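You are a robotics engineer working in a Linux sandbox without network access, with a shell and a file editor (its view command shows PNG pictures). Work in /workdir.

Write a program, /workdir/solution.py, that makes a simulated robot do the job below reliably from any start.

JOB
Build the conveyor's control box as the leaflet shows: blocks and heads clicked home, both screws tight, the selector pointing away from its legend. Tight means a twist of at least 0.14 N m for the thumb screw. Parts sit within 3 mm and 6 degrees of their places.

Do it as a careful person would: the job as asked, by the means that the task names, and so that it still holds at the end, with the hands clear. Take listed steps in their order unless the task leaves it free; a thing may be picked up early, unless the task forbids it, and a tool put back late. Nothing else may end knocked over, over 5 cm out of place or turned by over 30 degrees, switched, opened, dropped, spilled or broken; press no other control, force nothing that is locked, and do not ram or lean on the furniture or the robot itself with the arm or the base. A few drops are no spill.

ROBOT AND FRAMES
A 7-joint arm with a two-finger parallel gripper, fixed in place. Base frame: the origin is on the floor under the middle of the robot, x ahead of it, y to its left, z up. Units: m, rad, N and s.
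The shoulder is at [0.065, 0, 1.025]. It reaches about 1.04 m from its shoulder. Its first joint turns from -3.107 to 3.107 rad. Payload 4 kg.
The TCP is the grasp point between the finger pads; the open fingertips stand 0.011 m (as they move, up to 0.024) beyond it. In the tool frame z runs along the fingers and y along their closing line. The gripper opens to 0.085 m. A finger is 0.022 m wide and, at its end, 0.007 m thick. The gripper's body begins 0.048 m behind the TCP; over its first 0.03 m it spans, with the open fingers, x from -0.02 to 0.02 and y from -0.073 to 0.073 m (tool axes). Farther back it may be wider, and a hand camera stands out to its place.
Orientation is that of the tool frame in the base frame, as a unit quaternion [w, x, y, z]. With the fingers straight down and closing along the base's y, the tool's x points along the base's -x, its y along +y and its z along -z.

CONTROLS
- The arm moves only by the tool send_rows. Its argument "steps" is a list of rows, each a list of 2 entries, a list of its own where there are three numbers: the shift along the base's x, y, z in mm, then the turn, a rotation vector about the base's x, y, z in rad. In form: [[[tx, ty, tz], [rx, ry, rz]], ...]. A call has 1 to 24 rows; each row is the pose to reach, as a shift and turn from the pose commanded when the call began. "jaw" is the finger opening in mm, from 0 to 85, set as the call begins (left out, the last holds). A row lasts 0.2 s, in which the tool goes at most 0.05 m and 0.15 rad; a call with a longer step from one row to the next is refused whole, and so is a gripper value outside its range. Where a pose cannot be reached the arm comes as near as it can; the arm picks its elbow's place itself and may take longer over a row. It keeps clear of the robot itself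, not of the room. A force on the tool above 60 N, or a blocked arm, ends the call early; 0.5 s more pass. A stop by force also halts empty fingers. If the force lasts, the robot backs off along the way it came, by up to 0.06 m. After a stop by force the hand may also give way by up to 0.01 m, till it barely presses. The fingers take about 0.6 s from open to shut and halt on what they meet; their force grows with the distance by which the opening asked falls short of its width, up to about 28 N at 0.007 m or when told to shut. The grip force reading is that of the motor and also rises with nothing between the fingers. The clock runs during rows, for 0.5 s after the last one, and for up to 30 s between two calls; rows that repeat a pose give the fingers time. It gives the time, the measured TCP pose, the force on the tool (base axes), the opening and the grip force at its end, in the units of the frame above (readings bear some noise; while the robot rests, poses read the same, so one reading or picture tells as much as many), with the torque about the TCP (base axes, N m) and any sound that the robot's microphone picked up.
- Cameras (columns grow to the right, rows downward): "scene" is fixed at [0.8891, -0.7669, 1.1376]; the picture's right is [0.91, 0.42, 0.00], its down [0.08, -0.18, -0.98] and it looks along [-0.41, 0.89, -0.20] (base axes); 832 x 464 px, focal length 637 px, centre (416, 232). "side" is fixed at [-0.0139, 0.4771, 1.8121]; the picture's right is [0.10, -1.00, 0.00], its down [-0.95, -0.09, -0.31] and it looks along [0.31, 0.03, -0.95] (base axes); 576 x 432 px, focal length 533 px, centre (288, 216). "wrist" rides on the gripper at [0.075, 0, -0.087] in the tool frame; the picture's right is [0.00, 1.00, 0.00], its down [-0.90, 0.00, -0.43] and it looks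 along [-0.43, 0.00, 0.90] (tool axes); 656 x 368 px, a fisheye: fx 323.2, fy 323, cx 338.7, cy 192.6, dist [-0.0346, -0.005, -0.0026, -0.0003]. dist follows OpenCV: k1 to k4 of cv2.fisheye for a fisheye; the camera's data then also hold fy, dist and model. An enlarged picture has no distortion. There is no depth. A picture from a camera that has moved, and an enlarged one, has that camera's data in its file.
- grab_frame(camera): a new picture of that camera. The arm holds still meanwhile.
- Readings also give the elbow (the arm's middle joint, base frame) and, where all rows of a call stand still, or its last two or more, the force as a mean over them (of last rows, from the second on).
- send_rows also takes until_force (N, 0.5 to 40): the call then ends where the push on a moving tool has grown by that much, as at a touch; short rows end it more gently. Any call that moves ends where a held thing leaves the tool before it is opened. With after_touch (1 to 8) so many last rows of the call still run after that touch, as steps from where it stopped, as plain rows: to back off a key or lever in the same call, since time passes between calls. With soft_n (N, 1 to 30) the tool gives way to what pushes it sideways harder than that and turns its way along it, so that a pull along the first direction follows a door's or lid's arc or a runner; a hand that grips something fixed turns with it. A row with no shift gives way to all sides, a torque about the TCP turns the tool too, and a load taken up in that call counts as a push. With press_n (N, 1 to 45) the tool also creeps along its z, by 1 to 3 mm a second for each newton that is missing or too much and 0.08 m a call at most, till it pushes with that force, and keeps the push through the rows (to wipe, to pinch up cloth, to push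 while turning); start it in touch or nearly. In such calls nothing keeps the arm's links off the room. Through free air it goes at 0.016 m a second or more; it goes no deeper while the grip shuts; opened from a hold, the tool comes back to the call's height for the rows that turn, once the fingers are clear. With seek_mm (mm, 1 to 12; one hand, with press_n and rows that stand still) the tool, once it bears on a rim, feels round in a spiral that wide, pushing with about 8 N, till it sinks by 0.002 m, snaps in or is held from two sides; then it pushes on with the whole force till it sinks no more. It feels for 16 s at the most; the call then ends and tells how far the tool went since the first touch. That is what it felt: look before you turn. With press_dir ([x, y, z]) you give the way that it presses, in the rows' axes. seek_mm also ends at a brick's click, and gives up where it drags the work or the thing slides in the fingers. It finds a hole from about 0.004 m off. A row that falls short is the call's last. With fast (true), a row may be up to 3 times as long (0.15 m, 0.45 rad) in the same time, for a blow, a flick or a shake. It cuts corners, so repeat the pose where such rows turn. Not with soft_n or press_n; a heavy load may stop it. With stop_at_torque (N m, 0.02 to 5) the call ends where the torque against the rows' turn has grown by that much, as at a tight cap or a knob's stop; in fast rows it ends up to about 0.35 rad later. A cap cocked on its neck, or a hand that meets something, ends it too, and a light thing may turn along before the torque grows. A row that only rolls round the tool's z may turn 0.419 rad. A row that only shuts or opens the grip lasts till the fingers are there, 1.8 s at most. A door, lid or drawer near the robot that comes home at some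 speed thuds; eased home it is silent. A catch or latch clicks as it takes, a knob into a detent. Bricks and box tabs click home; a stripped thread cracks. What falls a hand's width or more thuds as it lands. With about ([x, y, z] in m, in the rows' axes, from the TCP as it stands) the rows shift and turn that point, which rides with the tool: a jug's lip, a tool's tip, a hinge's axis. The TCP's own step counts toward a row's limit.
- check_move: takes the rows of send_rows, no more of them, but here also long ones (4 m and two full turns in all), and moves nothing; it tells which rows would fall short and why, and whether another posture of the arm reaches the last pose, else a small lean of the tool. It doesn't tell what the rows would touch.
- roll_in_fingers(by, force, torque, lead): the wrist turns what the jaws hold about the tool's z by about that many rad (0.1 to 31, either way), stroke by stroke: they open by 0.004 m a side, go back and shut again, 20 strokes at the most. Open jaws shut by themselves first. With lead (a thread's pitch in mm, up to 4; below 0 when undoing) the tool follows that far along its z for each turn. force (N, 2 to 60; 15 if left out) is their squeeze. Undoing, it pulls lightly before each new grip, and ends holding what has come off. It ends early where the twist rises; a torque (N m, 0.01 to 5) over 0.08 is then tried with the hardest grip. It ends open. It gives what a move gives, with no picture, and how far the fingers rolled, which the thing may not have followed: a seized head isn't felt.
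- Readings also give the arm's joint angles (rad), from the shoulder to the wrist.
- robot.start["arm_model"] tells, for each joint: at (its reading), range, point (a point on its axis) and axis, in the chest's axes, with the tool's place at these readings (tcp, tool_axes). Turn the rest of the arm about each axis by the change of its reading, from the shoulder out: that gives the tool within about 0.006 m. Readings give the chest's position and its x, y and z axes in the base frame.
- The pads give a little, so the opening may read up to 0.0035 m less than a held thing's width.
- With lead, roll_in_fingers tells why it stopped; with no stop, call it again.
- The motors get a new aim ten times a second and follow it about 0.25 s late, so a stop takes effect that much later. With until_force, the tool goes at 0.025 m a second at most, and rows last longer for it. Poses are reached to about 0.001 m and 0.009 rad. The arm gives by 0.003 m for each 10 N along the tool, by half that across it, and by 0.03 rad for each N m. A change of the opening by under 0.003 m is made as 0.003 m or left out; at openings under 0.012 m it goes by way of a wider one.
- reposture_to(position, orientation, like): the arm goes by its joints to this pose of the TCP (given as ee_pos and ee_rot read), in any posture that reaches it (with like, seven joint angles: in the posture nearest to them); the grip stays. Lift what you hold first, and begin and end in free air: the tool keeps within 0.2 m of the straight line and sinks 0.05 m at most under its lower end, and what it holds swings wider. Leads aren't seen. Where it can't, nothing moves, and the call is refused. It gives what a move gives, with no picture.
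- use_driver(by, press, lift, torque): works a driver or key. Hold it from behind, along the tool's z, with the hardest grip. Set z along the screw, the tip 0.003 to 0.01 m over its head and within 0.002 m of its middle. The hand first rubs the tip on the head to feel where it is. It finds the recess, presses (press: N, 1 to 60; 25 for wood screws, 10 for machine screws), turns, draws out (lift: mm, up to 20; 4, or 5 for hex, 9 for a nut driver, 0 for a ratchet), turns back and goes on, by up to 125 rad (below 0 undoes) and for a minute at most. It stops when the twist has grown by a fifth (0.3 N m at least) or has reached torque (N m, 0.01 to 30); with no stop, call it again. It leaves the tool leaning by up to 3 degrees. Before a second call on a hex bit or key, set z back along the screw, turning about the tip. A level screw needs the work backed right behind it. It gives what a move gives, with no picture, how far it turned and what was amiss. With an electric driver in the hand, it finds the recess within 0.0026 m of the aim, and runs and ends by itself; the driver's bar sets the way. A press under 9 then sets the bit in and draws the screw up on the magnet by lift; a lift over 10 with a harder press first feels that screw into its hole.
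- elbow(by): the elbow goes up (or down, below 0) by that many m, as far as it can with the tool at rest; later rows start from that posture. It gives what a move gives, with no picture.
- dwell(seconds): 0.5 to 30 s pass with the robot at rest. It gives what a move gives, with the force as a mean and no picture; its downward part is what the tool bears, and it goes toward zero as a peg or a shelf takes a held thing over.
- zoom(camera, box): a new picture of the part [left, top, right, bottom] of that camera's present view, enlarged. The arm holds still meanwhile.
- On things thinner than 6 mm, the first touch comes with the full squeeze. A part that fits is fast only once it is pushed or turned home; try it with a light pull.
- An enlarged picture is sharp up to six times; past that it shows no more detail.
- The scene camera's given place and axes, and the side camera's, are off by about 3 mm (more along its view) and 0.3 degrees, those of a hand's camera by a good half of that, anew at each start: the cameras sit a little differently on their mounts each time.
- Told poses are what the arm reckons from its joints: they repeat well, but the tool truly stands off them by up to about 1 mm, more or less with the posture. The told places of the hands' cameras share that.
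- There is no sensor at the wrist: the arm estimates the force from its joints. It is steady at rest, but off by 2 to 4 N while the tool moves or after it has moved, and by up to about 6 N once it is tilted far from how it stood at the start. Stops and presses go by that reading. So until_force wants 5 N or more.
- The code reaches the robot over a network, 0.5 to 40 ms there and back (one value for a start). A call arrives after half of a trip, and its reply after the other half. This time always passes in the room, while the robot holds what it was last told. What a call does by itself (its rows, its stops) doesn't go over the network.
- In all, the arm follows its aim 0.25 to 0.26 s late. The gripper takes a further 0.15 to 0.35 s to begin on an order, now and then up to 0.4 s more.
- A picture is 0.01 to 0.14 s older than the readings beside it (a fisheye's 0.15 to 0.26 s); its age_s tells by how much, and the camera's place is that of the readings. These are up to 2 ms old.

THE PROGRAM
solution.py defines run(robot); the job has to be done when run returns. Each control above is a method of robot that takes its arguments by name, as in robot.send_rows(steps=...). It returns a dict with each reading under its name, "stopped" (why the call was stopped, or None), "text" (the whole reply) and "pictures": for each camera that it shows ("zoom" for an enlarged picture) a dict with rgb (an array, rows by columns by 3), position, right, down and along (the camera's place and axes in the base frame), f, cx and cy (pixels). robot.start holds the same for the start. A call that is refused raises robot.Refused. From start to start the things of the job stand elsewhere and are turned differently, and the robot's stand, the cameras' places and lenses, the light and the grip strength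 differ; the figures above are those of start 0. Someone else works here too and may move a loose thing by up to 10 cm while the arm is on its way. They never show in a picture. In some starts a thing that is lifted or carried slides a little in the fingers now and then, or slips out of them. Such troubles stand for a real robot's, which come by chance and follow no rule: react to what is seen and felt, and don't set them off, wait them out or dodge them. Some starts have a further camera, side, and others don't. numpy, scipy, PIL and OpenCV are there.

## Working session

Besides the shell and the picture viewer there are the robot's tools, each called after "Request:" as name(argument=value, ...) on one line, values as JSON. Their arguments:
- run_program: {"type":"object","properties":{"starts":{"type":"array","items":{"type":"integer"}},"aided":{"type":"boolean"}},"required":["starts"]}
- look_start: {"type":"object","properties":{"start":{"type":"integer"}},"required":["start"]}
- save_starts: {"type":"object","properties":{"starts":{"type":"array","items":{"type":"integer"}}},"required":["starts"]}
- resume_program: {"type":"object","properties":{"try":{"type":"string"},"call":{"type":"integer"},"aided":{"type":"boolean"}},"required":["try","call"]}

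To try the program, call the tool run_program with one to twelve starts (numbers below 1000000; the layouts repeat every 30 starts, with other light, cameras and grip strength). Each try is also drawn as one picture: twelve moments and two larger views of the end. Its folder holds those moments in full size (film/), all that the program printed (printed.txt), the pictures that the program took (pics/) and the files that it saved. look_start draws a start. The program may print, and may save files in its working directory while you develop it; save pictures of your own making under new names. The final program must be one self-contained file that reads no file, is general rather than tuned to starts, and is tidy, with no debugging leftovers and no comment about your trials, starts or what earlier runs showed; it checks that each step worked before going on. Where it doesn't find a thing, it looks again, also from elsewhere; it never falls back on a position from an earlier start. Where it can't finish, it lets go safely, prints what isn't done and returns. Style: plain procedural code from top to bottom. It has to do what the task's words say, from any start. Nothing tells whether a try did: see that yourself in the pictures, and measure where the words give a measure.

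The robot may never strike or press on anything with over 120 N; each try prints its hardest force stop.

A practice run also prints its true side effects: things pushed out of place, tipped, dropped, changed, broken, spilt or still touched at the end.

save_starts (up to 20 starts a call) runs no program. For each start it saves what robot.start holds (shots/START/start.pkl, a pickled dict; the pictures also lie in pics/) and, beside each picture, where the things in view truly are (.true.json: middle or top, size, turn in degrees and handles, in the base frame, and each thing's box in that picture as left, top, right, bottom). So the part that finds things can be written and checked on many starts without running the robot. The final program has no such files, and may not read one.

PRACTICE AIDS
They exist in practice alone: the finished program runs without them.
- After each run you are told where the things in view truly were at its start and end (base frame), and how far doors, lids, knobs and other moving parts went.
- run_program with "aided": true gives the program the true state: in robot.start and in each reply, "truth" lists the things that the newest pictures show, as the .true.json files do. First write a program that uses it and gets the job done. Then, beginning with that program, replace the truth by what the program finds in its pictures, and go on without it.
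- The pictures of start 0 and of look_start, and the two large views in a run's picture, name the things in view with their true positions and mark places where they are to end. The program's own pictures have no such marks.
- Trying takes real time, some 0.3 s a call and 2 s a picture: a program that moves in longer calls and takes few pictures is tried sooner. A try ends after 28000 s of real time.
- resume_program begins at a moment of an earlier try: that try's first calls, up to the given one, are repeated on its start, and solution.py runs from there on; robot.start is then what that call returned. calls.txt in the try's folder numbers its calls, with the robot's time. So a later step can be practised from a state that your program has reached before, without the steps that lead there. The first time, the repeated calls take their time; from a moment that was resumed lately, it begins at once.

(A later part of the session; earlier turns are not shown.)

Request:
run_program(starts=[14,16,49,6,8,11,12,13,15,17,20,21])

```text
start 14: the program ran to its end; ended at 1453 s after 634 calls; force stops 0; side effects: none; picture: runs/020_start14/film.png
truly, at the start (base frame, m): control box base middle [0.595, 0.118, 0.771], turned -94.0 degrees; control box cover middle [0.784, -0.319, 0.769], turned -99.0 degrees; green legend plate middle [0.813, 0.443, 0.742], turned 3.0 degrees; white legend plate middle [0.764, 0.431, 0.745], turned 86.0 degrees; yellow legend plate middle [0.726, 0.149, 0.742], turned -19.0 degrees; green contact block middle [0.478, 0.325, 0.756], turned -157.0 degrees; lamp block middle [0.604, 0.401, 0.756], turned 77.0 degrees; green contact block middle [0.489, 0.159, 0.756], turned -29.0 degrees; green contact block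 middle [0.462, 0.393, 0.756], turned -172.0 degrees; red contact block middle [0.567, 0.478, 0.756], turned -7.0 degrees; red contact block middle [0.449, 0.262, 0.756], turned -164.0 degrees; terminal block middle [0.457, 0.098, 0.754], turned -69.0 degrees; thumb screw middle [0.742, -0.104, 0.754], turned -76.0 degrees; thumb screw middle [0.787, 0.01, 0.754], turned -141.0 degrees; green button head middle [0.432, -0.121, 0.754], turned 93.0 degrees; selector head middle [0.686, -0.089, 0.761], turned -162.0 degrees
truly, at the end (base frame, m): control box base middle [0.595, 0.118, 0.771], turned -94.0 degrees; control box cover middle [0.594, 0.107, 0.781], turned -94.0 degrees; green legend plate middle [0.593, 0.166, 0.808], turned -94.0 degrees; white legend plate middle [0.589, 0.118, 0.808], turned -94.0 degrees; yellow legend plate middle [0.585, 0.07, 0.808], turned -94.0 degrees; green contact block middle [0.596, 0.129, 0.769], turned -94.0 degrees; lamp block middle [0.598, 0.155, 0.769], turned 86.0 degrees; green contact block middle [0.594, 0.107, 0.769], turned 86.0 degrees; green contact block middle [0.599, 0.177, 0.769], turned -94.0 degrees; red contact block middle [0.591, 0.059, 0.769], turned 86.0 degrees; red contact block middle [0.592, 0.081, 0.769], turned -94.0 degrees; terminal block middle [0.589, 0.038, 0.766], turned 86.0 degrees; thumb screw middle [0.602, 0.215, 0.807], turned -75.0 degrees; thumb screw middle [0.588, 0.021, 0.807], turned -172.0 degrees; green button head middle [0.598, 0.166, 0.811], turned 103.0 degrees; selector head middle [0.595, 0.118, 0.818], turned -94.0 degrees
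The box is built.

start 16: the program ran to its end; ended at 2121 s after 854 calls; force stops 0; side effects: none; picture: runs/020_start16/film.png
truly, at the start (base frame, m): control box base middle [0.312, 0.517, 0.771], turned 131.0 degrees; control box cover middle [0.653, 0.395, 0.769], turned -36.0 degrees; green legend plate middle [0.154, 0.521, 0.742], turned -8.0 degrees; white legend plate middle [0.346, 0.639, 0.742], turned 162.0 degrees; yellow legend plate middle [0.062, 0.635, 0.742], turned 33.0 degrees; green contact block middle [0.415, 0.686, 0.756], turned -137.0 degrees; lamp block middle [0.399, 0.576, 0.756], turned -123.0 degrees; green contact block middle [0.488, 0.392, 0.756], turned 37.0 degrees; green contact block middle [0.46, 0.639, 0.756], turned -10.0 degrees; red contact block middle [0.143, 0.64, 0.756], turned 60.0 degrees; red contact block middle [0.311, 0.826, 0.756], turned -159.0 degrees; terminal block middle [0.026, 0.766, 0.754], turned -10.0 degrees; thumb screw middle [0.296, 0.328, 0.754], turned -101.0 degrees; thumb screw middle [0.66, 0.254, 0.754], turned -67.0 degrees; green button head middle [0.439, 0.317, 0.754], turned -82.0 degrees; selector head middle [0.505, 0.128, 0.761], turned 21.0 degrees
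truly, at the end (base frame, m): control box base middle [0.311, 0.517, 0.771], turned 132.0 degrees; control box cover middle [0.304, 0.525, 0.781], turned 132.0 degrees; green legend plate middle [0.347, 0.485, 0.808], turned 132.0 degrees; white legend plate middle [0.315, 0.52, 0.808], turned 132.0 degrees; yellow legend plate middle [0.283, 0.556, 0.808], turned 132.0 degrees; green contact block middle [0.35, 0.473, 0.769], turned -48.0 degrees; lamp block middle [0.336, 0.489, 0.769], turned -48.0 degrees; green contact block middle [0.304, 0.525, 0.769], turned 132.0 degrees; green contact block middle [0.318, 0.509, 0.769], turned 132.0 degrees; red contact block middle [0.272, 0.561, 0.769], turned 131.0 degrees; red contact block middle [0.287, 0.544, 0.769], turned -49.0 degrees; terminal block middle [0.258, 0.577, 0.766], turned 131.0 degrees; thumb screw middle [0.247, 0.589, 0.807], turned -81.0 degrees; thumb screw middle [0.375, 0.444, 0.807], turned -55.0 degrees; green button head middle [0.343, 0.481, 0.811], turned -86.0 degrees; selector head middle [0.311, 0.517, 0.818], turned 132.0 degrees
Trying again: stopped in row 4: the held thing left the tool; the commanded pose is now the measured one
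Trying again: stopped in row 7: the held thing left the tool; the commanded pose is now the measured one
Trying again: stopped in row 19: the held thing left the tool; the commanded pose is now the measured one
Trying again: stopped in row 21: the held thing left the tool; the commanded pose is now the measured one
Trying again: the green plate cannot be grasped
Trying again: the green plate cannot be grasped
Trying again: the mushroom head has been moved
The box is built.

start 49: the program ran to its end; ended at 1686 s after 705 calls; force stops 0; side effects: none; picture: runs/020_start49/film.png
truly, at the start (base frame, m): control box base middle [0.443, 0.354, 0.771], turned -45.0 degrees; control box cover middle [0.591, 0.369, 0.769], turned -44.0 degrees; green legend plate middle [0.095, 0.459, 0.742], turned 54.0 degrees; white legend plate middle [0.219, 0.663, 0.753], turned 152.0 degrees; yellow legend plate middle [0.465, 0.551, 0.742], turned -175.0 degrees; green contact block middle [0.02, 0.58, 0.756], turned 70.0 degrees; lamp block middle [0.247, 0.336, 0.756], turned -62.0 degrees; green contact block middle [0.333, 0.305, 0.756], turned -122.0 degrees; green contact block middle [0.299, 0.509, 0.756], turned -158.0 degrees; red contact block middle [0.28, 0.773, 0.756], turned -106.0 degrees; red contact block middle [0.136, 0.679, 0.756], turned 114.0 degrees; terminal block middle [0.425, 0.677, 0.754], turned 86.0 degrees; thumb screw middle [0.591, 0.267, 0.754], turned -44.0 degrees; thumb screw middle [0.468, 0.147, 0.754], turned 7.0 degrees; green button head middle [0.342, 0.213, 0.754], turned -124.0 degrees; selector head middle [0.687, -0.007, 0.761], turned 153.0 degrees
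truly, at the end (base frame, m): control box base middle [0.442, 0.352, 0.771], turned -45.0 degrees; control box cover middle [0.45, 0.345, 0.781], turned -45.0 degrees; green legend plate middle [0.404, 0.382, 0.808], turned -45.0 degrees; white legend plate middle [0.438, 0.348, 0.808], turned -45.0 degrees; yellow legend plate middle [0.472, 0.315, 0.808], turned -45.0 degrees; green contact block middle [0.45, 0.345, 0.769], turned -45.0 degrees; lamp block middle [0.416, 0.379, 0.769], turned -45.0 degrees; green contact block middle [0.401, 0.394, 0.769], turned -45.0 degrees; green contact block middle [0.435, 0.36, 0.769], turned 135.0 degrees; red contact block middle [0.468, 0.326, 0.769], turned 135.0 degrees; red contact block middle [0.484, 0.311, 0.769], turned -45.0 degrees; terminal block middle [0.499, 0.296, 0.766], turned -45.0 degrees; thumb screw middle [0.511, 0.284, 0.807], turned 95.0 degrees; thumb screw middle [0.374, 0.421, 0.807], turned 16.0 degrees; green button head middle [0.408, 0.386, 0.811], turned -110.0 degrees; selector head middle [0.442, 0.352, 0.818], turned -45.0 degrees
Trying again: the screw has been moved
Trying again: the white plate is not in the fingers
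Trying again: the white plate is not in the fingers
Trying again: the white plate is not in the fingers
The box is built.

start 6: the program ran to its end; ended at 1659 s after 724 calls; force stops 0; side effects: none; picture: runs/020_start6/film.png
truly, at the start (base frame, m): control box base middle [0.381, 0.437, 0.771], turned -45.0 degrees; control box cover middle [0.657, 0.241, 0.769], turned -44.0 degrees; green legend plate middle [0.442, 0.518, 0.742], turned -79.0 degrees; white legend plate middle [0.201, 0.522, 0.742], turned -55.0 degrees; yellow legend plate middle [0.053, 0.735, 0.742], turned 96.0 degrees; green contact block middle [0.022, 0.541, 0.756], turned -105.0 degrees; lamp block middle [0.346, 0.362, 0.756], turned 126.0 degrees; green contact block middle [0.177, 0.608, 0.756], turned 158.0 degrees; green contact block middle [0.482, 0.554, 0.756], turned -139.0 degrees; red contact block middle [0.367, 0.654, 0.756], turned 57.0 degrees; red contact block middle [0.158, 0.471, 0.756], turned 141.0 degrees; terminal block middle [0.087, 0.469, 0.754], turned 15.0 degrees; thumb screw middle [0.464, 0.169, 0.754], turned -118.0 degrees; thumb screw middle [0.294, 0.323, 0.754], turned 176.0 degrees; green button head middle [0.686, -0.002, 0.754], turned -178.0 degrees; selector head middle [0.544, 0.393, 0.761], turned -30.0 degrees
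truly, at the end (base frame, m): control box base middle [0.38, 0.436, 0.771], turned -45.0 degrees; control box cover middle [0.388, 0.429, 0.781], turned -45.0 degrees; green legend plate middle [0.342, 0.466, 0.808], turned -45.0 degrees; white legend plate middle [0.376, 0.433, 0.808], turned -45.0 degrees; yellow legend plate middle [0.41, 0.399, 0.808], turned -45.0 degrees; green contact block middle [0.372, 0.444, 0.769], turned -45.0 degrees; lamp block middle [0.354, 0.463, 0.769], turned 135.0 degrees; green contact block middle [0.388, 0.429, 0.769], turned 135.0 degrees; green contact block middle [0.338, 0.478, 0.769], turned -45.0 degrees; red contact block middle [0.406, 0.41, 0.769], turned 135.0 degrees; red contact block middle [0.422, 0.395, 0.769], turned 135.0 degrees; terminal block middle [0.437, 0.38, 0.766], turned 135.0 degrees; thumb screw middle [0.311, 0.505, 0.807], turned -112.0 degrees; thumb screw middle [0.449, 0.368, 0.807], turned 134.0 degrees; green button head middle [0.346, 0.47, 0.811], turned -146.0 degrees; selector head middle [0.38, 0.437, 0.818], turned -45.0 degrees
Trying again: the cover does not go on its seat
The box is built.

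start 8: the program ran to its end; ended at 1929 s after 831 calls; force stops 0; side effects: none; picture: runs/020_start8/film.png
truly, at the start (base frame, m): control box base middle [0.513, 0.082, 0.771], turned -92.0 degrees; control box cover middle [0.613, -0.279, 0.769], turned -170.0 degrees; green legend plate middle [0.356, 0.249, 0.742], turned -95.0 degrees; white legend plate middle [0.645, 0.194, 0.742], turned -168.0 degrees; yellow legend plate middle [0.572, 0.53, 0.742], turned -166.0 degrees; green contact block middle [0.308, 0.376, 0.756], turned 111.0 degrees; lamp block middle [0.298, 0.067, 0.756], turned 158.0 degrees; green contact block middle [0.383, 0.053, 0.756], turned -156.0 degrees; green contact block middle [0.692, 0.316, 0.756], turned 3.0 degrees; red contact block middle [0.476, 0.285, 0.756], turned 156.0 degrees; red contact block middle [0.456, 0.474, 0.756], turned -2.0 degrees; terminal block middle [0.478, 0.552, 0.754], turned -87.0 degrees; thumb screw middle [0.593, 0.1, 0.754], turned -70.0 degrees; thumb screw middle [0.604, -0.008, 0.754], turned -55.0 degrees; green button head middle [0.379, -0.173, 0.754], turned -172.0 degrees; selector head middle [0.574, -0.106, 0.761], turned 42.0 degrees
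truly, at the end (base frame, m): control box base middle [0.511, 0.083, 0.771], turned -92.0 degrees; control box cover middle [0.51, 0.072, 0.781], turned -92.0 degrees; green legend plate middle [0.506, 0.131, 0.808], turned -92.0 degrees; white legend plate middle [0.505, 0.084, 0.808], turned -92.0 degrees; yellow legend plate middle [0.503, 0.035, 0.808], turned -92.0 degrees; green contact block middle [0.511, 0.094, 0.769], turned 88.0 degrees; lamp block middle [0.512, 0.12, 0.769], turned -92.0 degrees; green contact block middle [0.51, 0.072, 0.769], turned -92.0 degrees; green contact block middle [0.512, 0.142, 0.769], turned 89.0 degrees; red contact block middle [0.509, 0.024, 0.769], turned -92.0 degrees; red contact block middle [0.51, 0.046, 0.769], turned 89.0 degrees; terminal block middle [0.509, 0.003, 0.766], turned -92.0 degrees; thumb screw middle [0.514, 0.18, 0.807], turned -93.0 degrees; thumb screw middle [0.508, -0.014, 0.807], turned -84.0 degrees; green button head middle [0.512, 0.131, 0.811], turned -142.0 degrees; selector head middle [0.51, 0.083, 0.818], turned -92.0 degrees
Trying again: stopped in row 4: the held thing left the tool; the commanded pose is now the measured one
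Trying again: stopped in row 15: the held thing left the tool; the commanded pose is now the measured one
Trying again: the mushroom head has been moved
Trying again: stopped in row 7: the held thing left the tool; the commanded pose is now the measured one
Trying again: stopped in row 4: the held thing left the tool; the commanded pose is now the measured one
The box is built.

start 11: the program ran to its end; ended at 1224 s after 564 calls; force stops 0; side effects: none; picture: runs/020_start11/film.png
truly, at the start (base frame, m): control box base middle [0.474, 0.379, 0.771], turned -53.0 degrees; control box cover middle [0.744, 0.202, 0.769], turned -70.0 degrees; green legend plate middle [0.11, 0.684, 0.742], turned 65.0 degrees; white legend plate middle [0.068, 0.618, 0.742], turned 22.0 degrees; yellow legend plate middle [0.293, 0.681, 0.745], turned -174.0 degrees; green contact block middle [0.398, 0.609, 0.756], turned 25.0 degrees; lamp block middle [0.529, 0.473, 0.756], turned 156.0 degrees; green contact block middle [0.299, 0.357, 0.756], turned -110.0 degrees; green contact block middle [0.237, 0.457, 0.756], turned 95.0 degrees; red contact block middle [0.071, 0.518, 0.756], turned -90.0 degrees; red contact block middle [0.159, 0.446, 0.756], turned -100.0 degrees; terminal block middle [0.133, 0.412, 0.754], turned 55.0 degrees; thumb screw middle [0.348, 0.266, 0.754], turned 158.0 degrees; thumb screw middle [0.423, 0.304, 0.754], turned 87.0 degrees; green button head middle [0.578, 0.089, 0.754], turned 141.0 degrees; selector head middle [0.589, -0.014, 0.761], turned 153.0 degrees
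truly, at the end (base frame, m): control box base middle [0.473, 0.38, 0.771], turned -53.0 degrees; control box cover middle [0.479, 0.371, 0.781], turned -53.0 degrees; green legend plate middle [0.438, 0.415, 0.808], turned -53.0 degrees; white legend plate middle [0.468, 0.376, 0.808], turned -52.0 degrees; yellow legend plate middle [0.497, 0.338, 0.808], turned -52.0 degrees; green contact block middle [0.437, 0.427, 0.769], turned 127.0 degrees; lamp block middle [0.45, 0.409, 0.769], turned -53.0 degrees; green contact block middle [0.466, 0.388, 0.769], turned -52.0 degrees; green contact block middle [0.479, 0.371, 0.769], turned 128.0 degrees; red contact block middle [0.495, 0.35, 0.769], turned -52.0 degrees; red contact block middle [0.509, 0.333, 0.769], turned 128.0 degrees; terminal block middle [0.521, 0.316, 0.766], turned -52.0 degrees; thumb screw middle [0.414, 0.457, 0.807], turned 131.0 degrees; thumb screw middle [0.532, 0.303, 0.807], turned 23.0 degrees; green button head middle [0.443, 0.418, 0.811], turned 177.0 degrees; selector head middle [0.472, 0.38, 0.818], turned -52.0 degrees
The box is built.

start 12: the program ran to its end; ended at 1292 s after 592 calls; force stops 0; side effects: none; picture: runs/020_start12/film.png
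truly, at the start (base frame, m): control box base middle [0.394, 0.316, 0.771], turned 34.0 degrees; control box cover middle [0.531, 0.08, 0.769], turned -30.0 degrees; green legend plate middle [0.069, 0.79, 0.742], turned 118.0 degrees; white legend plate middle [0.222, 0.393, 0.742], turned -75.0 degrees; yellow legend plate middle [-0.006, 0.697, 0.742], turned -29.0 degrees; green contact block middle [0.312, 0.593, 0.756], turned 30.0 degrees; lamp block middle [0.526, 0.445, 0.756], turned -35.0 degrees; green contact block middle [0.378, 0.455, 0.756], turned 78.0 degrees; green contact block middle [0.275, 0.502, 0.756], turned -17.0 degrees; red contact block middle [0.358, 0.557, 0.756], turned -90.0 degrees; red contact block middle [0.016, 0.573, 0.756], turned 37.0 degrees; terminal block middle [0.204, 0.562, 0.754], turned 132.0 degrees; thumb screw middle [0.402, 0.527, 0.754], turned 94.0 degrees; thumb screw middle [0.712, 0.333, 0.754], turned 63.0 degrees; green button head middle [0.584, 0.4, 0.754], turned 93.0 degrees; selector head middle [0.557, 0.306, 0.761], turned -131.0 degrees
truly, at the end (base frame, m): control box base middle [0.393, 0.316, 0.771], turned 34.0 degrees; control box cover middle [0.402, 0.323, 0.781], turned 34.0 degrees; green legend plate middle [0.356, 0.286, 0.808], turned 34.0 degrees; white legend plate middle [0.396, 0.312, 0.808], turned 34.0 degrees; yellow legend plate middle [0.436, 0.339, 0.808], turned 34.0 degrees; green contact block middle [0.402, 0.322, 0.769], turned 34.0 degrees; lamp block middle [0.362, 0.296, 0.769], turned 34.0 degrees; green contact block middle [0.384, 0.31, 0.769], turned 33.0 degrees; green contact block middle [0.344, 0.284, 0.769], turned 33.0 degrees; red contact block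 middle [0.442, 0.349, 0.769], turned -146.0 degrees; red contact block middle [0.424, 0.337, 0.769], turned 34.0 degrees; thumb screw middle [0.312, 0.263, 0.807], turned 47.0 degrees; thumb screw middle [0.474, 0.37, 0.807], turned 44.0 degrees; green button head middle [0.353, 0.29, 0.811], turned 166.0 degrees; selector head middle [0.393, 0.317, 0.819], turned 30.0 degrees; red mushroom head middle [0.434, 0.344, 0.821], turned -4.0 degrees
The box is built.

start 13: the program ran to its end; ended at 1719 s after 734 calls; force stops 0; side effects: none; picture: runs/020_start13/film.png
truly, at the start (base frame, m): control box base middle [0.505, -0.019, 0.771], turned -92.0 degrees; control box cover middle [0.581, -0.366, 0.769], turned -120.0 degrees; green legend plate middle [0.543, 0.256, 0.758], turned -123.0 degrees; white legend plate middle [0.391, -0.002, 0.742], turned -127.0 degrees; yellow legend plate middle [0.652, 0.308, 0.742], turned 141.0 degrees; green contact block middle [0.452, 0.266, 0.756], turned -62.0 degrees; lamp block middle [0.453, 0.334, 0.756], turned -53.0 degrees; green contact block middle [0.616, 0.087, 0.756], turned -127.0 degrees; green contact block middle [0.455, 0.213, 0.756], turned -157.0 degrees; red contact block middle [0.344, 0.328, 0.756], turned 28.0 degrees; red contact block middle [0.533, 0.492, 0.756], turned 29.0 degrees; terminal block middle [0.589, 0.416, 0.754], turned -102.0 degrees; thumb screw middle [0.622, -0.042, 0.754], turned -99.0 degrees; thumb screw middle [0.399, -0.114, 0.754], turned -66.0 degrees; green button head middle [0.371, -0.246, 0.754], turned -129.0 degrees; selector head middle [0.302, -0.165, 0.761], turned 12.0 degrees
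truly, at the end (base frame, m): control box base middle [0.506, -0.02, 0.771], turned -92.0 degrees; control box cover middle [0.506, -0.031, 0.781], turned -91.0 degrees; green legend plate middle [0.503, 0.028, 0.808], turned -91.0 degrees; white legend plate middle [0.501, -0.02, 0.808], turned -92.0 degrees; yellow legend plate middle [0.5, -0.068, 0.808], turned -91.0 degrees; green contact block middle [0.506, -0.031, 0.769], turned 88.0 degrees; lamp block middle [0.507, 0.017, 0.769], turned -92.0 degrees; green contact block middle [0.508, 0.039, 0.769], turned -92.0 degrees; green contact block middle [0.507, -0.009, 0.769], turned -92.0 degrees; red contact block middle [0.505, -0.079, 0.769], turned -92.0 degrees; red contact block middle [0.505, -0.057, 0.769], turned -92.0 degrees; terminal block middle [0.504, -0.1, 0.766], turned 88.0 degrees; thumb screw middle [0.509, 0.077, 0.807], turned -109.0 degrees; thumb screw middle [0.504, -0.117, 0.807], turned -100.0 degrees; green button head middle [0.508, 0.028, 0.811], turned -20.0 degrees; selector head middle [0.507, -0.02, 0.818], turned -92.0 degrees
Trying again: stopped in row 12: the held thing left the tool; the commanded pose is now the measured one
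Trying again: the cover has been moved
Trying again: stopped in row 11: the held thing left the tool; the commanded pose is now the measured one
The box is built.

start 15: the program ran to its end; ended at 1587 s after 671 calls; force stops 0; side effects: none; picture: runs/020_start15/film.png
truly, at the start (base frame, m): control box base middle [0.28, 0.38, 0.771], turned 36.0 degrees; control box cover middle [0.612, 0.261, 0.769], turned -45.0 degrees; green legend plate middle [0.051, 0.554, 0.742], turned -54.0 degrees; white legend plate middle [0.22, 0.737, 0.742], turned 119.0 degrees; yellow legend plate middle [0.206, 0.476, 0.742], turned -46.0 degrees; green contact block middle [0.34, 0.57, 0.756], turned 154.0 degrees; lamp block middle [0.163, 0.534, 0.756], turned -17.0 degrees; green contact block middle [0.002, 0.474, 0.756], turned 69.0 degrees; green contact block middle [0.094, 0.603, 0.756], turned 60.0 degrees; red contact block middle [0.017, 0.654, 0.756], turned -53.0 degrees; red contact block middle [0.114, 0.375, 0.756], turned -168.0 degrees; terminal block middle [0.382, 0.561, 0.754], turned -48.0 degrees; thumb screw middle [0.647, 0.129, 0.754], turned -171.0 degrees; thumb screw middle [0.409, 0.357, 0.754], turned 46.0 degrees; green button head middle [0.358, 0.304, 0.754], turned -168.0 degrees; selector head middle [0.775, 0.137, 0.761], turned 154.0 degrees
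truly, at the end (base frame, m): control box base middle [0.279, 0.382, 0.771], turned 36.0 degrees; control box cover middle [0.288, 0.389, 0.781], turned 36.0 degrees; green legend plate middle [0.243, 0.35, 0.808], turned 36.0 degrees; white legend plate middle [0.282, 0.378, 0.808], turned 35.0 degrees; yellow legend plate middle [0.321, 0.405, 0.808], turned 35.0 degrees; green contact block middle [0.288, 0.388, 0.769], turned 36.0 degrees; lamp block middle [0.249, 0.36, 0.769], turned -145.0 degrees; green contact block middle [0.231, 0.347, 0.769], turned 36.0 degrees; green contact block middle [0.27, 0.375, 0.769], turned 35.0 degrees; red contact block middle [0.327, 0.416, 0.769], turned -144.0 degrees; red contact block middle [0.309, 0.403, 0.769], turned -144.0 degrees; terminal block middle [0.344, 0.428, 0.766], turned -144.0 degrees; thumb screw middle [0.2, 0.325, 0.807], turned -129.0 degrees; thumb screw middle [0.357, 0.438, 0.807], turned 41.0 degrees; green button head middle [0.24, 0.354, 0.811], turned -33.0 degrees; selector head middle [0.279, 0.382, 0.818], turned 36.0 degrees
Trying again: the white plate is not in the fingers
The box is built.

start 17: the program ran to its end; ended at 1256 s after 577 calls; force stops 0; side effects: none; picture: runs/020_start17/film.png
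truly, at the start (base frame, m): control box base middle [0.4, 0.351, 0.771], turned -67.0 degrees; control box cover middle [0.753, 0.215, 0.769], turned -21.0 degrees; green legend plate middle [0.099, 0.377, 0.742], turned 41.0 degrees; white legend plate middle [0.003, 0.615, 0.742], turned -107.0 degrees; yellow legend plate middle [0.156, 0.6, 0.758], turned 58.0 degrees; green contact block middle [0.358, 0.592, 0.756], turned 78.0 degrees; lamp block middle [0.047, 0.53, 0.756], turned 122.0 degrees; green contact block middle [0.462, 0.494, 0.756], turned 133.0 degrees; green contact block middle [0.234, 0.763, 0.756], turned 25.0 degrees; red contact block middle [0.223, 0.454, 0.756], turned 45.0 degrees; red contact block middle [0.333, 0.534, 0.756], turned -34.0 degrees; terminal block middle [0.115, 0.553, 0.754], turned 53.0 degrees; thumb screw middle [0.578, 0.276, 0.754], turned 147.0 degrees; thumb screw middle [0.552, 0.438, 0.754], turned -85.0 degrees; green button head middle [0.676, 0.117, 0.754], turned 106.0 degrees; selector head middle [0.619, 0.312, 0.761], turned 131.0 degrees
truly, at the end (base frame, m): control box base middle [0.4, 0.351, 0.771], turned -67.0 degrees; control box cover middle [0.404, 0.341, 0.781], turned -67.0 degrees; green legend plate middle [0.376, 0.392, 0.808], turned -67.0 degrees; white legend plate middle [0.395, 0.348, 0.808], turned -67.0 degrees; yellow legend plate middle [0.414, 0.304, 0.808], turned -67.0 degrees; green contact block middle [0.404, 0.341, 0.769], turned 113.0 degrees; lamp block middle [0.385, 0.385, 0.769], turned 113.0 degrees; green contact block middle [0.396, 0.361, 0.769], turned 113.0 degrees; green contact block middle [0.377, 0.405, 0.769], turned 113.0 degrees; red contact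 block middle [0.423, 0.297, 0.769], turned 114.0 degrees; red contact block middle [0.414, 0.317, 0.769], turned -67.0 degrees; terminal block middle [0.431, 0.277, 0.766], turned 114.0 degrees; thumb screw middle [0.362, 0.44, 0.807], turned 149.0 degrees; thumb screw middle [0.438, 0.262, 0.807], turned -123.0 degrees; green button head middle [0.381, 0.395, 0.811], turned 110.0 degrees; selector head middle [0.4, 0.351, 0.818], turned -66.0 degrees
The box is built.

start 20: the program ran to its end; ended at 1419 s after 623 calls; force stops 0; side effects: none; picture: runs/020_start20/film.png
truly, at the start (base frame, m): control box base middle [0.309, 0.329, 0.771], turned 132.0 degrees; control box cover middle [0.737, 0.213, 0.769], turned 96.0 degrees; green legend plate middle [0.027, 0.597, 0.742], turned 146.0 degrees; white legend plate middle [0.249, 0.695, 0.742], turned -150.0 degrees; yellow legend plate middle [0.172, 0.724, 0.751], turned -50.0 degrees; green contact block middle [0.308, 0.643, 0.756], turned -176.0 degrees; lamp block middle [0.185, 0.471, 0.756], turned 64.0 degrees; green contact block middle [0.328, 0.439, 0.756], turned 38.0 degrees; green contact block middle [0.43, 0.403, 0.756], turned 88.0 degrees; red contact block middle [0.071, 0.421, 0.756], turned -155.0 degrees; red contact block middle [0.095, 0.465, 0.756], turned -122.0 degrees; terminal block middle [0.136, 0.582, 0.754], turned 163.0 degrees; thumb screw middle [0.404, 0.108, 0.754], turned -81.0 degrees; thumb screw middle [0.505, 0.296, 0.754], turned -71.0 degrees; green button head middle [0.541, 0.245, 0.754], turned -110.0 degrees; selector head middle [0.482, 0.058, 0.761], turned 76.0 degrees
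truly, at the end (base frame, m): control box base middle [0.303, 0.338, 0.771], turned 132.0 degrees; control box cover middle [0.296, 0.346, 0.781], turned 132.0 degrees; green legend plate middle [0.34, 0.306, 0.808], turned 132.0 degrees; white legend plate middle [0.308, 0.342, 0.808], turned 132.0 degrees; yellow legend plate middle [0.276, 0.378, 0.808], turned 132.0 degrees; green contact block middle [0.343, 0.294, 0.769], turned -48.0 degrees; lamp block middle [0.328, 0.311, 0.769], turned 132.0 degrees; green contact block middle [0.311, 0.33, 0.769], turned 131.0 degrees; green contact block middle [0.296, 0.347, 0.769], turned 132.0 degrees; red contact block middle [0.279, 0.366, 0.769], turned -49.0 degrees; red contact block middle [0.264, 0.382, 0.769], turned -48.0 degrees; terminal block middle [0.25, 0.398, 0.766], turned 132.0 degrees; thumb screw middle [0.239, 0.411, 0.807], turned -53.0 degrees; thumb screw middle [0.368, 0.266, 0.807], turned -101.0 degrees; green button head middle [0.335, 0.302, 0.811], turned -82.0 degrees; selector head middle [0.304, 0.338, 0.818], turned 132.0 degrees
Trying again: stopped in row 24: the held thing left the tool; the commanded pose is now the measured one
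Trying again: the arm fell short of its goal
The box is built.

start 21: the program ran to its end; ended at 1842 s after 759 calls; force stops 0; side effects: none; picture: runs/020_start21/film.png
truly, at the start (base frame, m): control box base middle [0.525, 0.104, 0.771], turned -88.0 degrees; control box cover middle [0.619, -0.273, 0.769], turned -76.0 degrees; green legend plate middle [0.494, 0.286, 0.742], turned -176.0 degrees; white legend plate middle [0.68, 0.364, 0.745], turned 141.0 degrees; yellow legend plate middle [0.28, 0.431, 0.742], turned -51.0 degrees; green contact block middle [0.319, 0.248, 0.756], turned -156.0 degrees; lamp block middle [0.389, 0.186, 0.756], turned 67.0 degrees; green contact block middle [0.308, 0.182, 0.756], turned 29.0 degrees; green contact block middle [0.355, 0.135, 0.756], turned -93.0 degrees; red contact block middle [0.488, 0.362, 0.756], turned -128.0 degrees; red contact block middle [0.537, 0.505, 0.756], turned -175.0 degrees; terminal block middle [0.359, 0.538, 0.754], turned 148.0 degrees; thumb screw middle [0.563, -0.118, 0.754], turned 28.0 degrees; thumb screw middle [0.446, 0.091, 0.754], turned -45.0 degrees; green button head middle [0.432, 0.028, 0.754], turned -99.0 degrees; selector head middle [0.288, -0.226, 0.761], turned -23.0 degrees
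truly, at the end (base frame, m): control box base middle [0.524, 0.105, 0.771], turned -88.0 degrees; control box cover middle [0.524, 0.094, 0.781], turned -88.0 degrees; green legend plate middle [0.517, 0.153, 0.808], turned -89.0 degrees; white legend plate middle [0.519, 0.108, 0.81], turned -89.0 degrees; yellow legend plate middle [0.47, 0.168, 0.747], turned -1.0 degrees; green contact block middle [0.523, 0.164, 0.769], turned -89.0 degrees; lamp block middle [0.523, 0.142, 0.769], turned 92.0 degrees; green contact block middle [0.525, 0.094, 0.769], turned 92.0 degrees; green contact block middle [0.524, 0.116, 0.769], turned -88.0 degrees; red contact block middle [0.525, 0.068, 0.769], turned -88.0 degrees; red contact block middle [0.526, 0.046, 0.769], turned -89.0 degrees; terminal block middle [0.527, 0.025, 0.766], turned 91.0 degrees; thumb screw middle [0.521, 0.202, 0.807], turned 55.0 degrees; thumb screw middle [0.527, 0.008, 0.807], turned -86.0 degrees; green button head middle [0.432, 0.028, 0.754], turned -99.0 degrees; selector head middle [0.288, -0.226, 0.761], turned -23.0 degrees
Trying again: the green plate is not in the fingers
Trying again: the white plate is not in the fingers
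Trying again: the yellow plate is not in the fingers
Trying again: the yellow plate is not in the fingers
Trying again: the yellow plate is not in the fingers
Trying again: the yellow plate is not in the fingers
Trying again: the yellow plate is not in the fingers
Trying again: the yellow plate is not in the fingers
Trying again: the yellow plate is not in the fingers
Trying again: the yellow plate is not in the fingers
Not done: yellow plate, button head, selector head, mushroom head
```

```bash
cd /workdir; awk '/==== step 10/,0' runs/020_start21/log.txt | cut -c1-210 | grep -v "^[0-9]* survey" | head -150
```

```text
405 ==== step 10 green plate real 1932 s cpu 261 s clock 937.2
409 identify green plate [493.8 280.7 743.1] yaw -175.3 tilt 3.3 0.61
409 seated? [-128.9  -23.8  -63.5] yaw -87.0 tilt 3.3
409 plan 0.31 width 47/61 lean 0.06 roll -0.53 [494.  324.1 740.9] yaw -175.3 tilt 0.0
411 before grip [ 1.05 -0.1  -0.  ] 0.57
415 table touch [-4.09 -2.17] [-0.7, 1.6, 1.6] False
417 gripped 0.0 19.5 [-0.9, 2.8, 5.1] [1.5  1.88 2.72]
417 MISHAP the green plate is not in the fingers
427 identify base [523.1 104.9 740.3] yaw -87.9 tilt 0.0 0.67
431 identify green plate [494.9 279.5 741.5] yaw -174.0 tilt 0.0 0.39
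431    searched [('green plate', '[496.5 264.3 740.3] yaw -174.0 tilt 0.0', 0.83, 1342), ('green plate', '[496.5 264.2 740.3] yaw -174.0 tilt 0.0', 0.83, 1341), ('green plate', '[494.9 279.5 741.5] yaw -174.0 t
431 seated? [-112.2  -20.6  -66. ] yaw -86.1 tilt 0.0
431 plan 1.72 width 40/54 lean 0.0 roll -2.02 False
433 before grip [-0.95  0.14  0.  ] 0.79
441 table touch [-1.47 -1.83] [0.1, 1.2, 0.6] True
442 gripped 40.0 29.4 [-0.2, 1.3, 4.4] [-0.22 -0.42 -1.89]
445 in hand [ 0.53  0.   -1.67] 3.4 0.63 0.57 moved 2.8
445 base [0.13 1.87] 0.44 0.61 17
447 in hand [-0.03 -0.   -0.6 ] 0.1 0.56 0.56 moved 0.6
447 base [-0.1 -1.1] -0.36 0.53 17
452 touch [ 0.39 -0.39  1.26] [-0.7, 0.3, 1.9]
456 base [ 0.14 -0.25] 0.04 0.63 2
456 seen at [ 0.1 -0.   0.9] yaw -0.5 tilt 0.1 0.93
456 seated? [ 0.1 -0.   0.9] yaw -0.5 tilt 0.1
456 ==== step 11 white plate real 2107 s cpu 302 s clock 1053.6
460 identify white plate [676.3 359.2 745.6] yaw 141.3 tilt 0.0 0.55
460    searched [('white plate', '[676.1 359.2 744.9] yaw 141.4 tilt 5.8', 0.63, 1114), ('white plate', '[676.3 359.2 745.6] yaw 141.3 tilt 0.0', 0.55, 1115), ('white plate', '[683.4 368.5 743.8] yaw -38.7 tilt
460 seated? [-248.3  162.3  -61.3] yaw -130.8 tilt 5.7
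460 plan 2.13 width 40/54 lean 0.1 roll 0.4 [490.1 365.2 740.9] yaw 141.6 tilt 0.0
462 before grip [ 0.56 -0.3   0.  ] 0.91
466 gripped 5.6 27.8 [-1.0, 0.6, -1.1] [-0.21 -0.24  0.39]
466 MISHAP the white plate is not in the fingers
474 elbow [-0.82  0.25 -0.79  2.27 -0.54  0.33  0.78] [0.1231, -0.079, 1.433]
476 identify base [522.7 104.8 740.9] yaw -87.8 tilt 0.5 0.65
480 identify white plate [676.6 358.4 745.3] yaw 141.8 tilt 0.0 0.32
480    searched [('white plate', '[688.6 348.4 743.6] yaw 141.3 tilt 7.6', 0.8, 1127), ('white plate', '[688.6 348.4 743.6] yaw 141.3 tilt 7.8', 0.8, 1126), ('selector head', '[684.8 347.1 771.1] yaw -123.8 til
480 seated? [-237.   175.2  -61.8] yaw -131.0 tilt 7.1
480 plan 2.1 width 40/47 lean 0.14 roll 0.43 [490.1 325.3 743.9] yaw 141.5 tilt 0.0
482 before grip [ 0.14 -0.47  0.  ] 0.81
490 table touch [-5.41 -2.32] [-0.1, 0.5, 1.2] True
491 gripped 40.0 29.7 [-0.5, 1.0, 2.2] [-0.37  0.19 -1.72]
494 in hand [-0.66  0.    1.98] -6.2 0.66 0.66 moved 5.2
496 touch [ 0.   -0.11 -1.96] [-1.8, -1.4, 4.1]
504 identify white plate [489.4 325.5 740.8] yaw 141.7 tilt 0.0 0.7
504 seated? [-221.8  -24.6  -66.4] yaw -130.5 tilt 0.5
504 plan 1.01 width 47/61 lean 0.0 roll -1.32 False
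506 before grip [-0.32  0.23  0.  ] 0.88
510 table touch [-2.31 -2.05] [-0.8, 1.1, 1.0] True
511 gripped 46.8 29.6 [-2.3, 0.4, 2.1] [ 0.66  0.08 -2.66]
515 in hand [-0.08 -0.    1.55] -2.5 0.61 0.61 moved 2.4
515 base [-0.12  0.67] -0.1 0.68 2
517 in hand [ 0.01  0.   -0.22] 0.1 0.61 0.61 moved 0.2
517 base [-0.5   0.24] 0.03 0.68 2
522 touch [0.63 0.15 1.91] [-0.5, 1.1, 1.9]
526 base [-0.07 -0.31] -0.02 0.76 2
526 seen at [ 0.  -0.  -0.3] yaw -0.6 tilt 0.3 0.53
526 seated? [ 0.  -0.  -0.3] yaw -0.6 tilt 0.3
526 ==== step 12 yellow plate real 2391 s cpu 374 s clock 1231.8
527 elbow [ 0.24  0.94 -0.65  1.57 -0.03  0.94  1.8 ] [0.3889, 0.0738, 1.277]
531 identify yellow plate [283.3 434.7 741.6] yaw -50.6 tilt 0.0 0.76
531 seated? [-385.9 -227.4  -67.4] yaw 37.2 tilt 0.5
531 plan 1.0 width 47/61 lean 0.0 roll 1.16 False
533 before grip [ 0.25  0.66 -0.  ] 0.89
537 table touch [-2.15 -1.75] [-0.4, 1.1, 3.7] False
542 gripped 46.8 29.7 [-1.6, 1.2, -0.8] [ 0.29 -0.31 -1.2 ]
545 in hand [0.01 0.   0.19] 0.4 0.76 0.76 moved 0.3
545 base [-0.1  -0.35] -0.01 0.75 2
550 touch [ 0.43 -0.28  5.93] [-1.7, 1.2, 0.8]
550 MISHAP the yellow plate is not in the fingers
560 identify base [524.1 105.  741. ] yaw -87.8 tilt 0.8 0.66
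564 identify yellow plate [524.8  57.  808.2] yaw -87.9 tilt 2.8 0.33
564    searched [('yellow plate', '[465.9 135.3 740.2] yaw 8.6 tilt 0.0', 0.98, 178), ('yellow plate', '[475.1 122.6 775.1] yaw 4.1 tilt 51.4', 0.7, 175), ('yellow plate', '[524.8  57.  808.2] yaw -87.9 tilt 2.
568 identify yellow plate [467.  134.  745.2] yaw 1.4 tilt 6.9 0.51
568    searched [('yellow plate', '[472.8 134.2 746.9] yaw 1.4 tilt 15.2', 0.75, 1528), ('yellow plate', '[472.6 134.2 746.3] yaw 1.3 tilt 10.9', 0.69, 1488), ('yellow plate', '[467.  134.  745.2] yaw 1.4 tilt 
568 seated? [-79.1 -50.  -59.4] yaw 89.2 tilt 14.4
568 plan 0.61 width 47/61 lean 0.2 roll -0.32 [371.6 295.2 741.5] yaw 1.5 tilt 0.0
569 elbow [ 0.95  0.65  0.86  2.13 -0.95  0.54  0.61] [0.2161, 0.205, 1.358]
571 before grip [ 0.23 -0.51  0.  ] 0.87
576    > [] stopped in row 2: the held thing left the tool; the commanded pose is now the measured one
576 gripped 14.4 29.7 [0.2, 1.3, 2.3] [-0.19  1.96  1.81]
576 MISHAP the yellow plate is not in the fingers
585 identify base [522.9 105.  741. ] yaw -87.8 tilt 0.0 0.64
588 elbow [ 1.36  0.59  0.96  2.26 -0.42  0.33  0.19] [0.1178, 0.2331, 1.37]
590 identify yellow plate [471.  136.1 743.8] yaw 1.1 tilt 7.0 0.36
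590    searched [('yellow plate', '[470.6 152.5 747. ] yaw 1.4 tilt 15.3', 0.81, 1503), ('yellow plate', '[470.6 152.4 745.9] yaw 1.4 tilt 8.8', 0.65, 1407), ('yellow plate', '[471.  136.1 743.8] yaw 1.1 tilt 7
590 seated? [-97.4 -50.5 -60. ] yaw 89.2 tilt 15.3
590 plan 0.62 width 47/61 lean 0.2 roll -0.36 [371.7 295.2 741.5] yaw 1.5 tilt 0.0
592 before grip [ 0.06 -0.52 -0.  ] 0.86
596 gripped 0.0 24.6 [-2.6, -5.2, 9.6] [ 0.69 -2.74  3.88]
596 MISHAP the yellow plate is not in the fingers
606 identify base [523.1 105.  741.2] yaw -87.8 tilt 0.0 0.65
626 elbow [-0.17  0.26  0.93  1.69 -0.32  1.55  2.72] [0.1692, -0.0269, 1.4301]
634 identify yellow plate [471.  159.2 747.6] yaw -0.5 tilt 15.4 0.79
634 seated? [-104.   -50.1  -59.6] yaw 87.3 tilt 15.4
634 plan 0.62 width 47/61 lean 0.2 roll -0.41 [371.8 295.2 741.5] yaw -0.4 tilt 0.0
635 elbow [ 1.01  0.66  0.88  2.12 -0.96  0.57  0.52] [0.2049, 0.2189, 1.354]
637 before grip [ 0.65 -1.16 -0.  ] 0.85
644 gripped 0.0 17.1 [-0.3, -0.4, 1.5] [-0.19  0.26  0.1 ]
644 MISHAP the yellow plate is not in the fingers
650 elbow [ 1.23  0.51  0.65  1.86  0.33  0.85 -2.04] [0.136, 0.1951, 1.3898]
654 identify base [523.1 105.2 741.5] yaw -87.7 tilt 0.0 0.63
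658 identify yellow plate [470.8 157.3 745.9] yaw -1.3 tilt 9.0 0.7
658 seated? [-102.1  -50.2  -61.6] yaw 86.4 tilt 9.0
658 plan 0.98 width 47/61 lean 0.23 roll -0.43 [371.9 295.2 740.9] yaw -1.2 tilt 0.0
660 before grip [ 0.38 -0.46  0.  ] 0.84
665 gripped 0.0 23.8 [-3.2, -2.3, 11.5] [-0.14 -1.89  4.02]
665 MISHAP the yellow plate is not in the fingers
674 elbow [-0.84  0.26 -0.81  2.27 -0.51  0.33  0.76] [0.1219, -0.0808, 1.433]
676 identify base [523.3 105.1 740.9] yaw -87.8 tilt 0.0 0.58
702 identify yellow plate [471.  163.7 746.8] yaw -1.2 tilt 15.0 0.83
702 seated? [-108.6  -50.1  -60.1] yaw 86.6 tilt 15.0
702 plan 0.61 width 47/61 lean 0.19 roll -0.44 [371.9 295.2 741.5] yaw -1.1 tilt 0.0
703 elbow [ 0.92  0.61  0.7   2.1  -0.76  0.47  0.3 ] [0.213, 0.19, 1.368]
705 before grip [-0.04 -0.14  0.  ] 0.87
710 gripped 0.0 22.9 [-2.3, -5.2, 12.3] [ 1.2  -2.53  4.44]
710 MISHAP the yellow plate is not in the fingers
717 elbow [ 1.44  0.23  1.01  2.32  0.41  0.3  -0.62] [0.0819, 0.0999, 1.4329]
721 identify base [523.5 104.8 741.7] yaw -87.9 tilt 0.0 0.63
724 elbow [ 1.34  0.85  0.73  1.74  0.01  0.89 -1.79] [0.1401, 0.3101, 1.2981]
726 identify yellow plate [470.7 156.9 744.7] yaw 179.9 tilt 0.0 0.47
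726    searched [('yellow plate', '[470.9 171.6 747.1] yaw -0.1 tilt 12.3', 0.73, 1482), ('yellow plate', '[470.9 171.5 746.3] yaw -0.3 tilt 8.5', 0.68, 1470), ('yellow plate', '[470.7 156.9 744.7] yaw 179.9 ti
726 seated? [-116.7  -50.   -60.6] yaw 87.8 tilt 12.3
726 plan 0.75 width 47/61 lean 0.22 roll -0.45 [371.8 295.2 740.9] yaw 0.0 tilt 0.0
728 before grip [ 1.03 -0.23 -0.  ] 0.85
733 gripped 0.0 23.8 [-2.1, -3.7, 8.8] [ 1.04 -2.8   4.05]
733 MISHAP the yellow plate is not in the fingers
743 identify base [523.4 105.3 741.2] yaw -87.8 tilt 0.0 0.54
747 identify yellow plate [471.  172.8 747.4] yaw -0.1 tilt 14.7 0.47
747    searched [('yellow plate', '[471.1 177.9 747.1] yaw -0.1 tilt 15.7', 0.85, 1491), ('yellow plate', '[471.1 177.9 747.1] yaw -0.1 tilt 15.3', 0.85, 1487), ('yellow plate', '[471.  172.8 747.4] yaw -0.1 ti
747 seated? [-122.5  -49.5  -60.1] yaw 87.7 tilt 15.7
747 plan 0.63 width 47/61 lean 0.2 roll -0.46 [371.8 295.2 741.5] yaw -0.0 tilt 0.0
749 before grip [ 0.52 -0.22  0.  ] 0.87
754 gripped 0.0 19.8 [-1.6, 0.8, 0.7] [ 0.02 -0.18  0.32]
754 MISHAP the yellow plate is not in the fingers
754 ==== step 12 end real 3291 s cpu 634 s clock 1835.0
```

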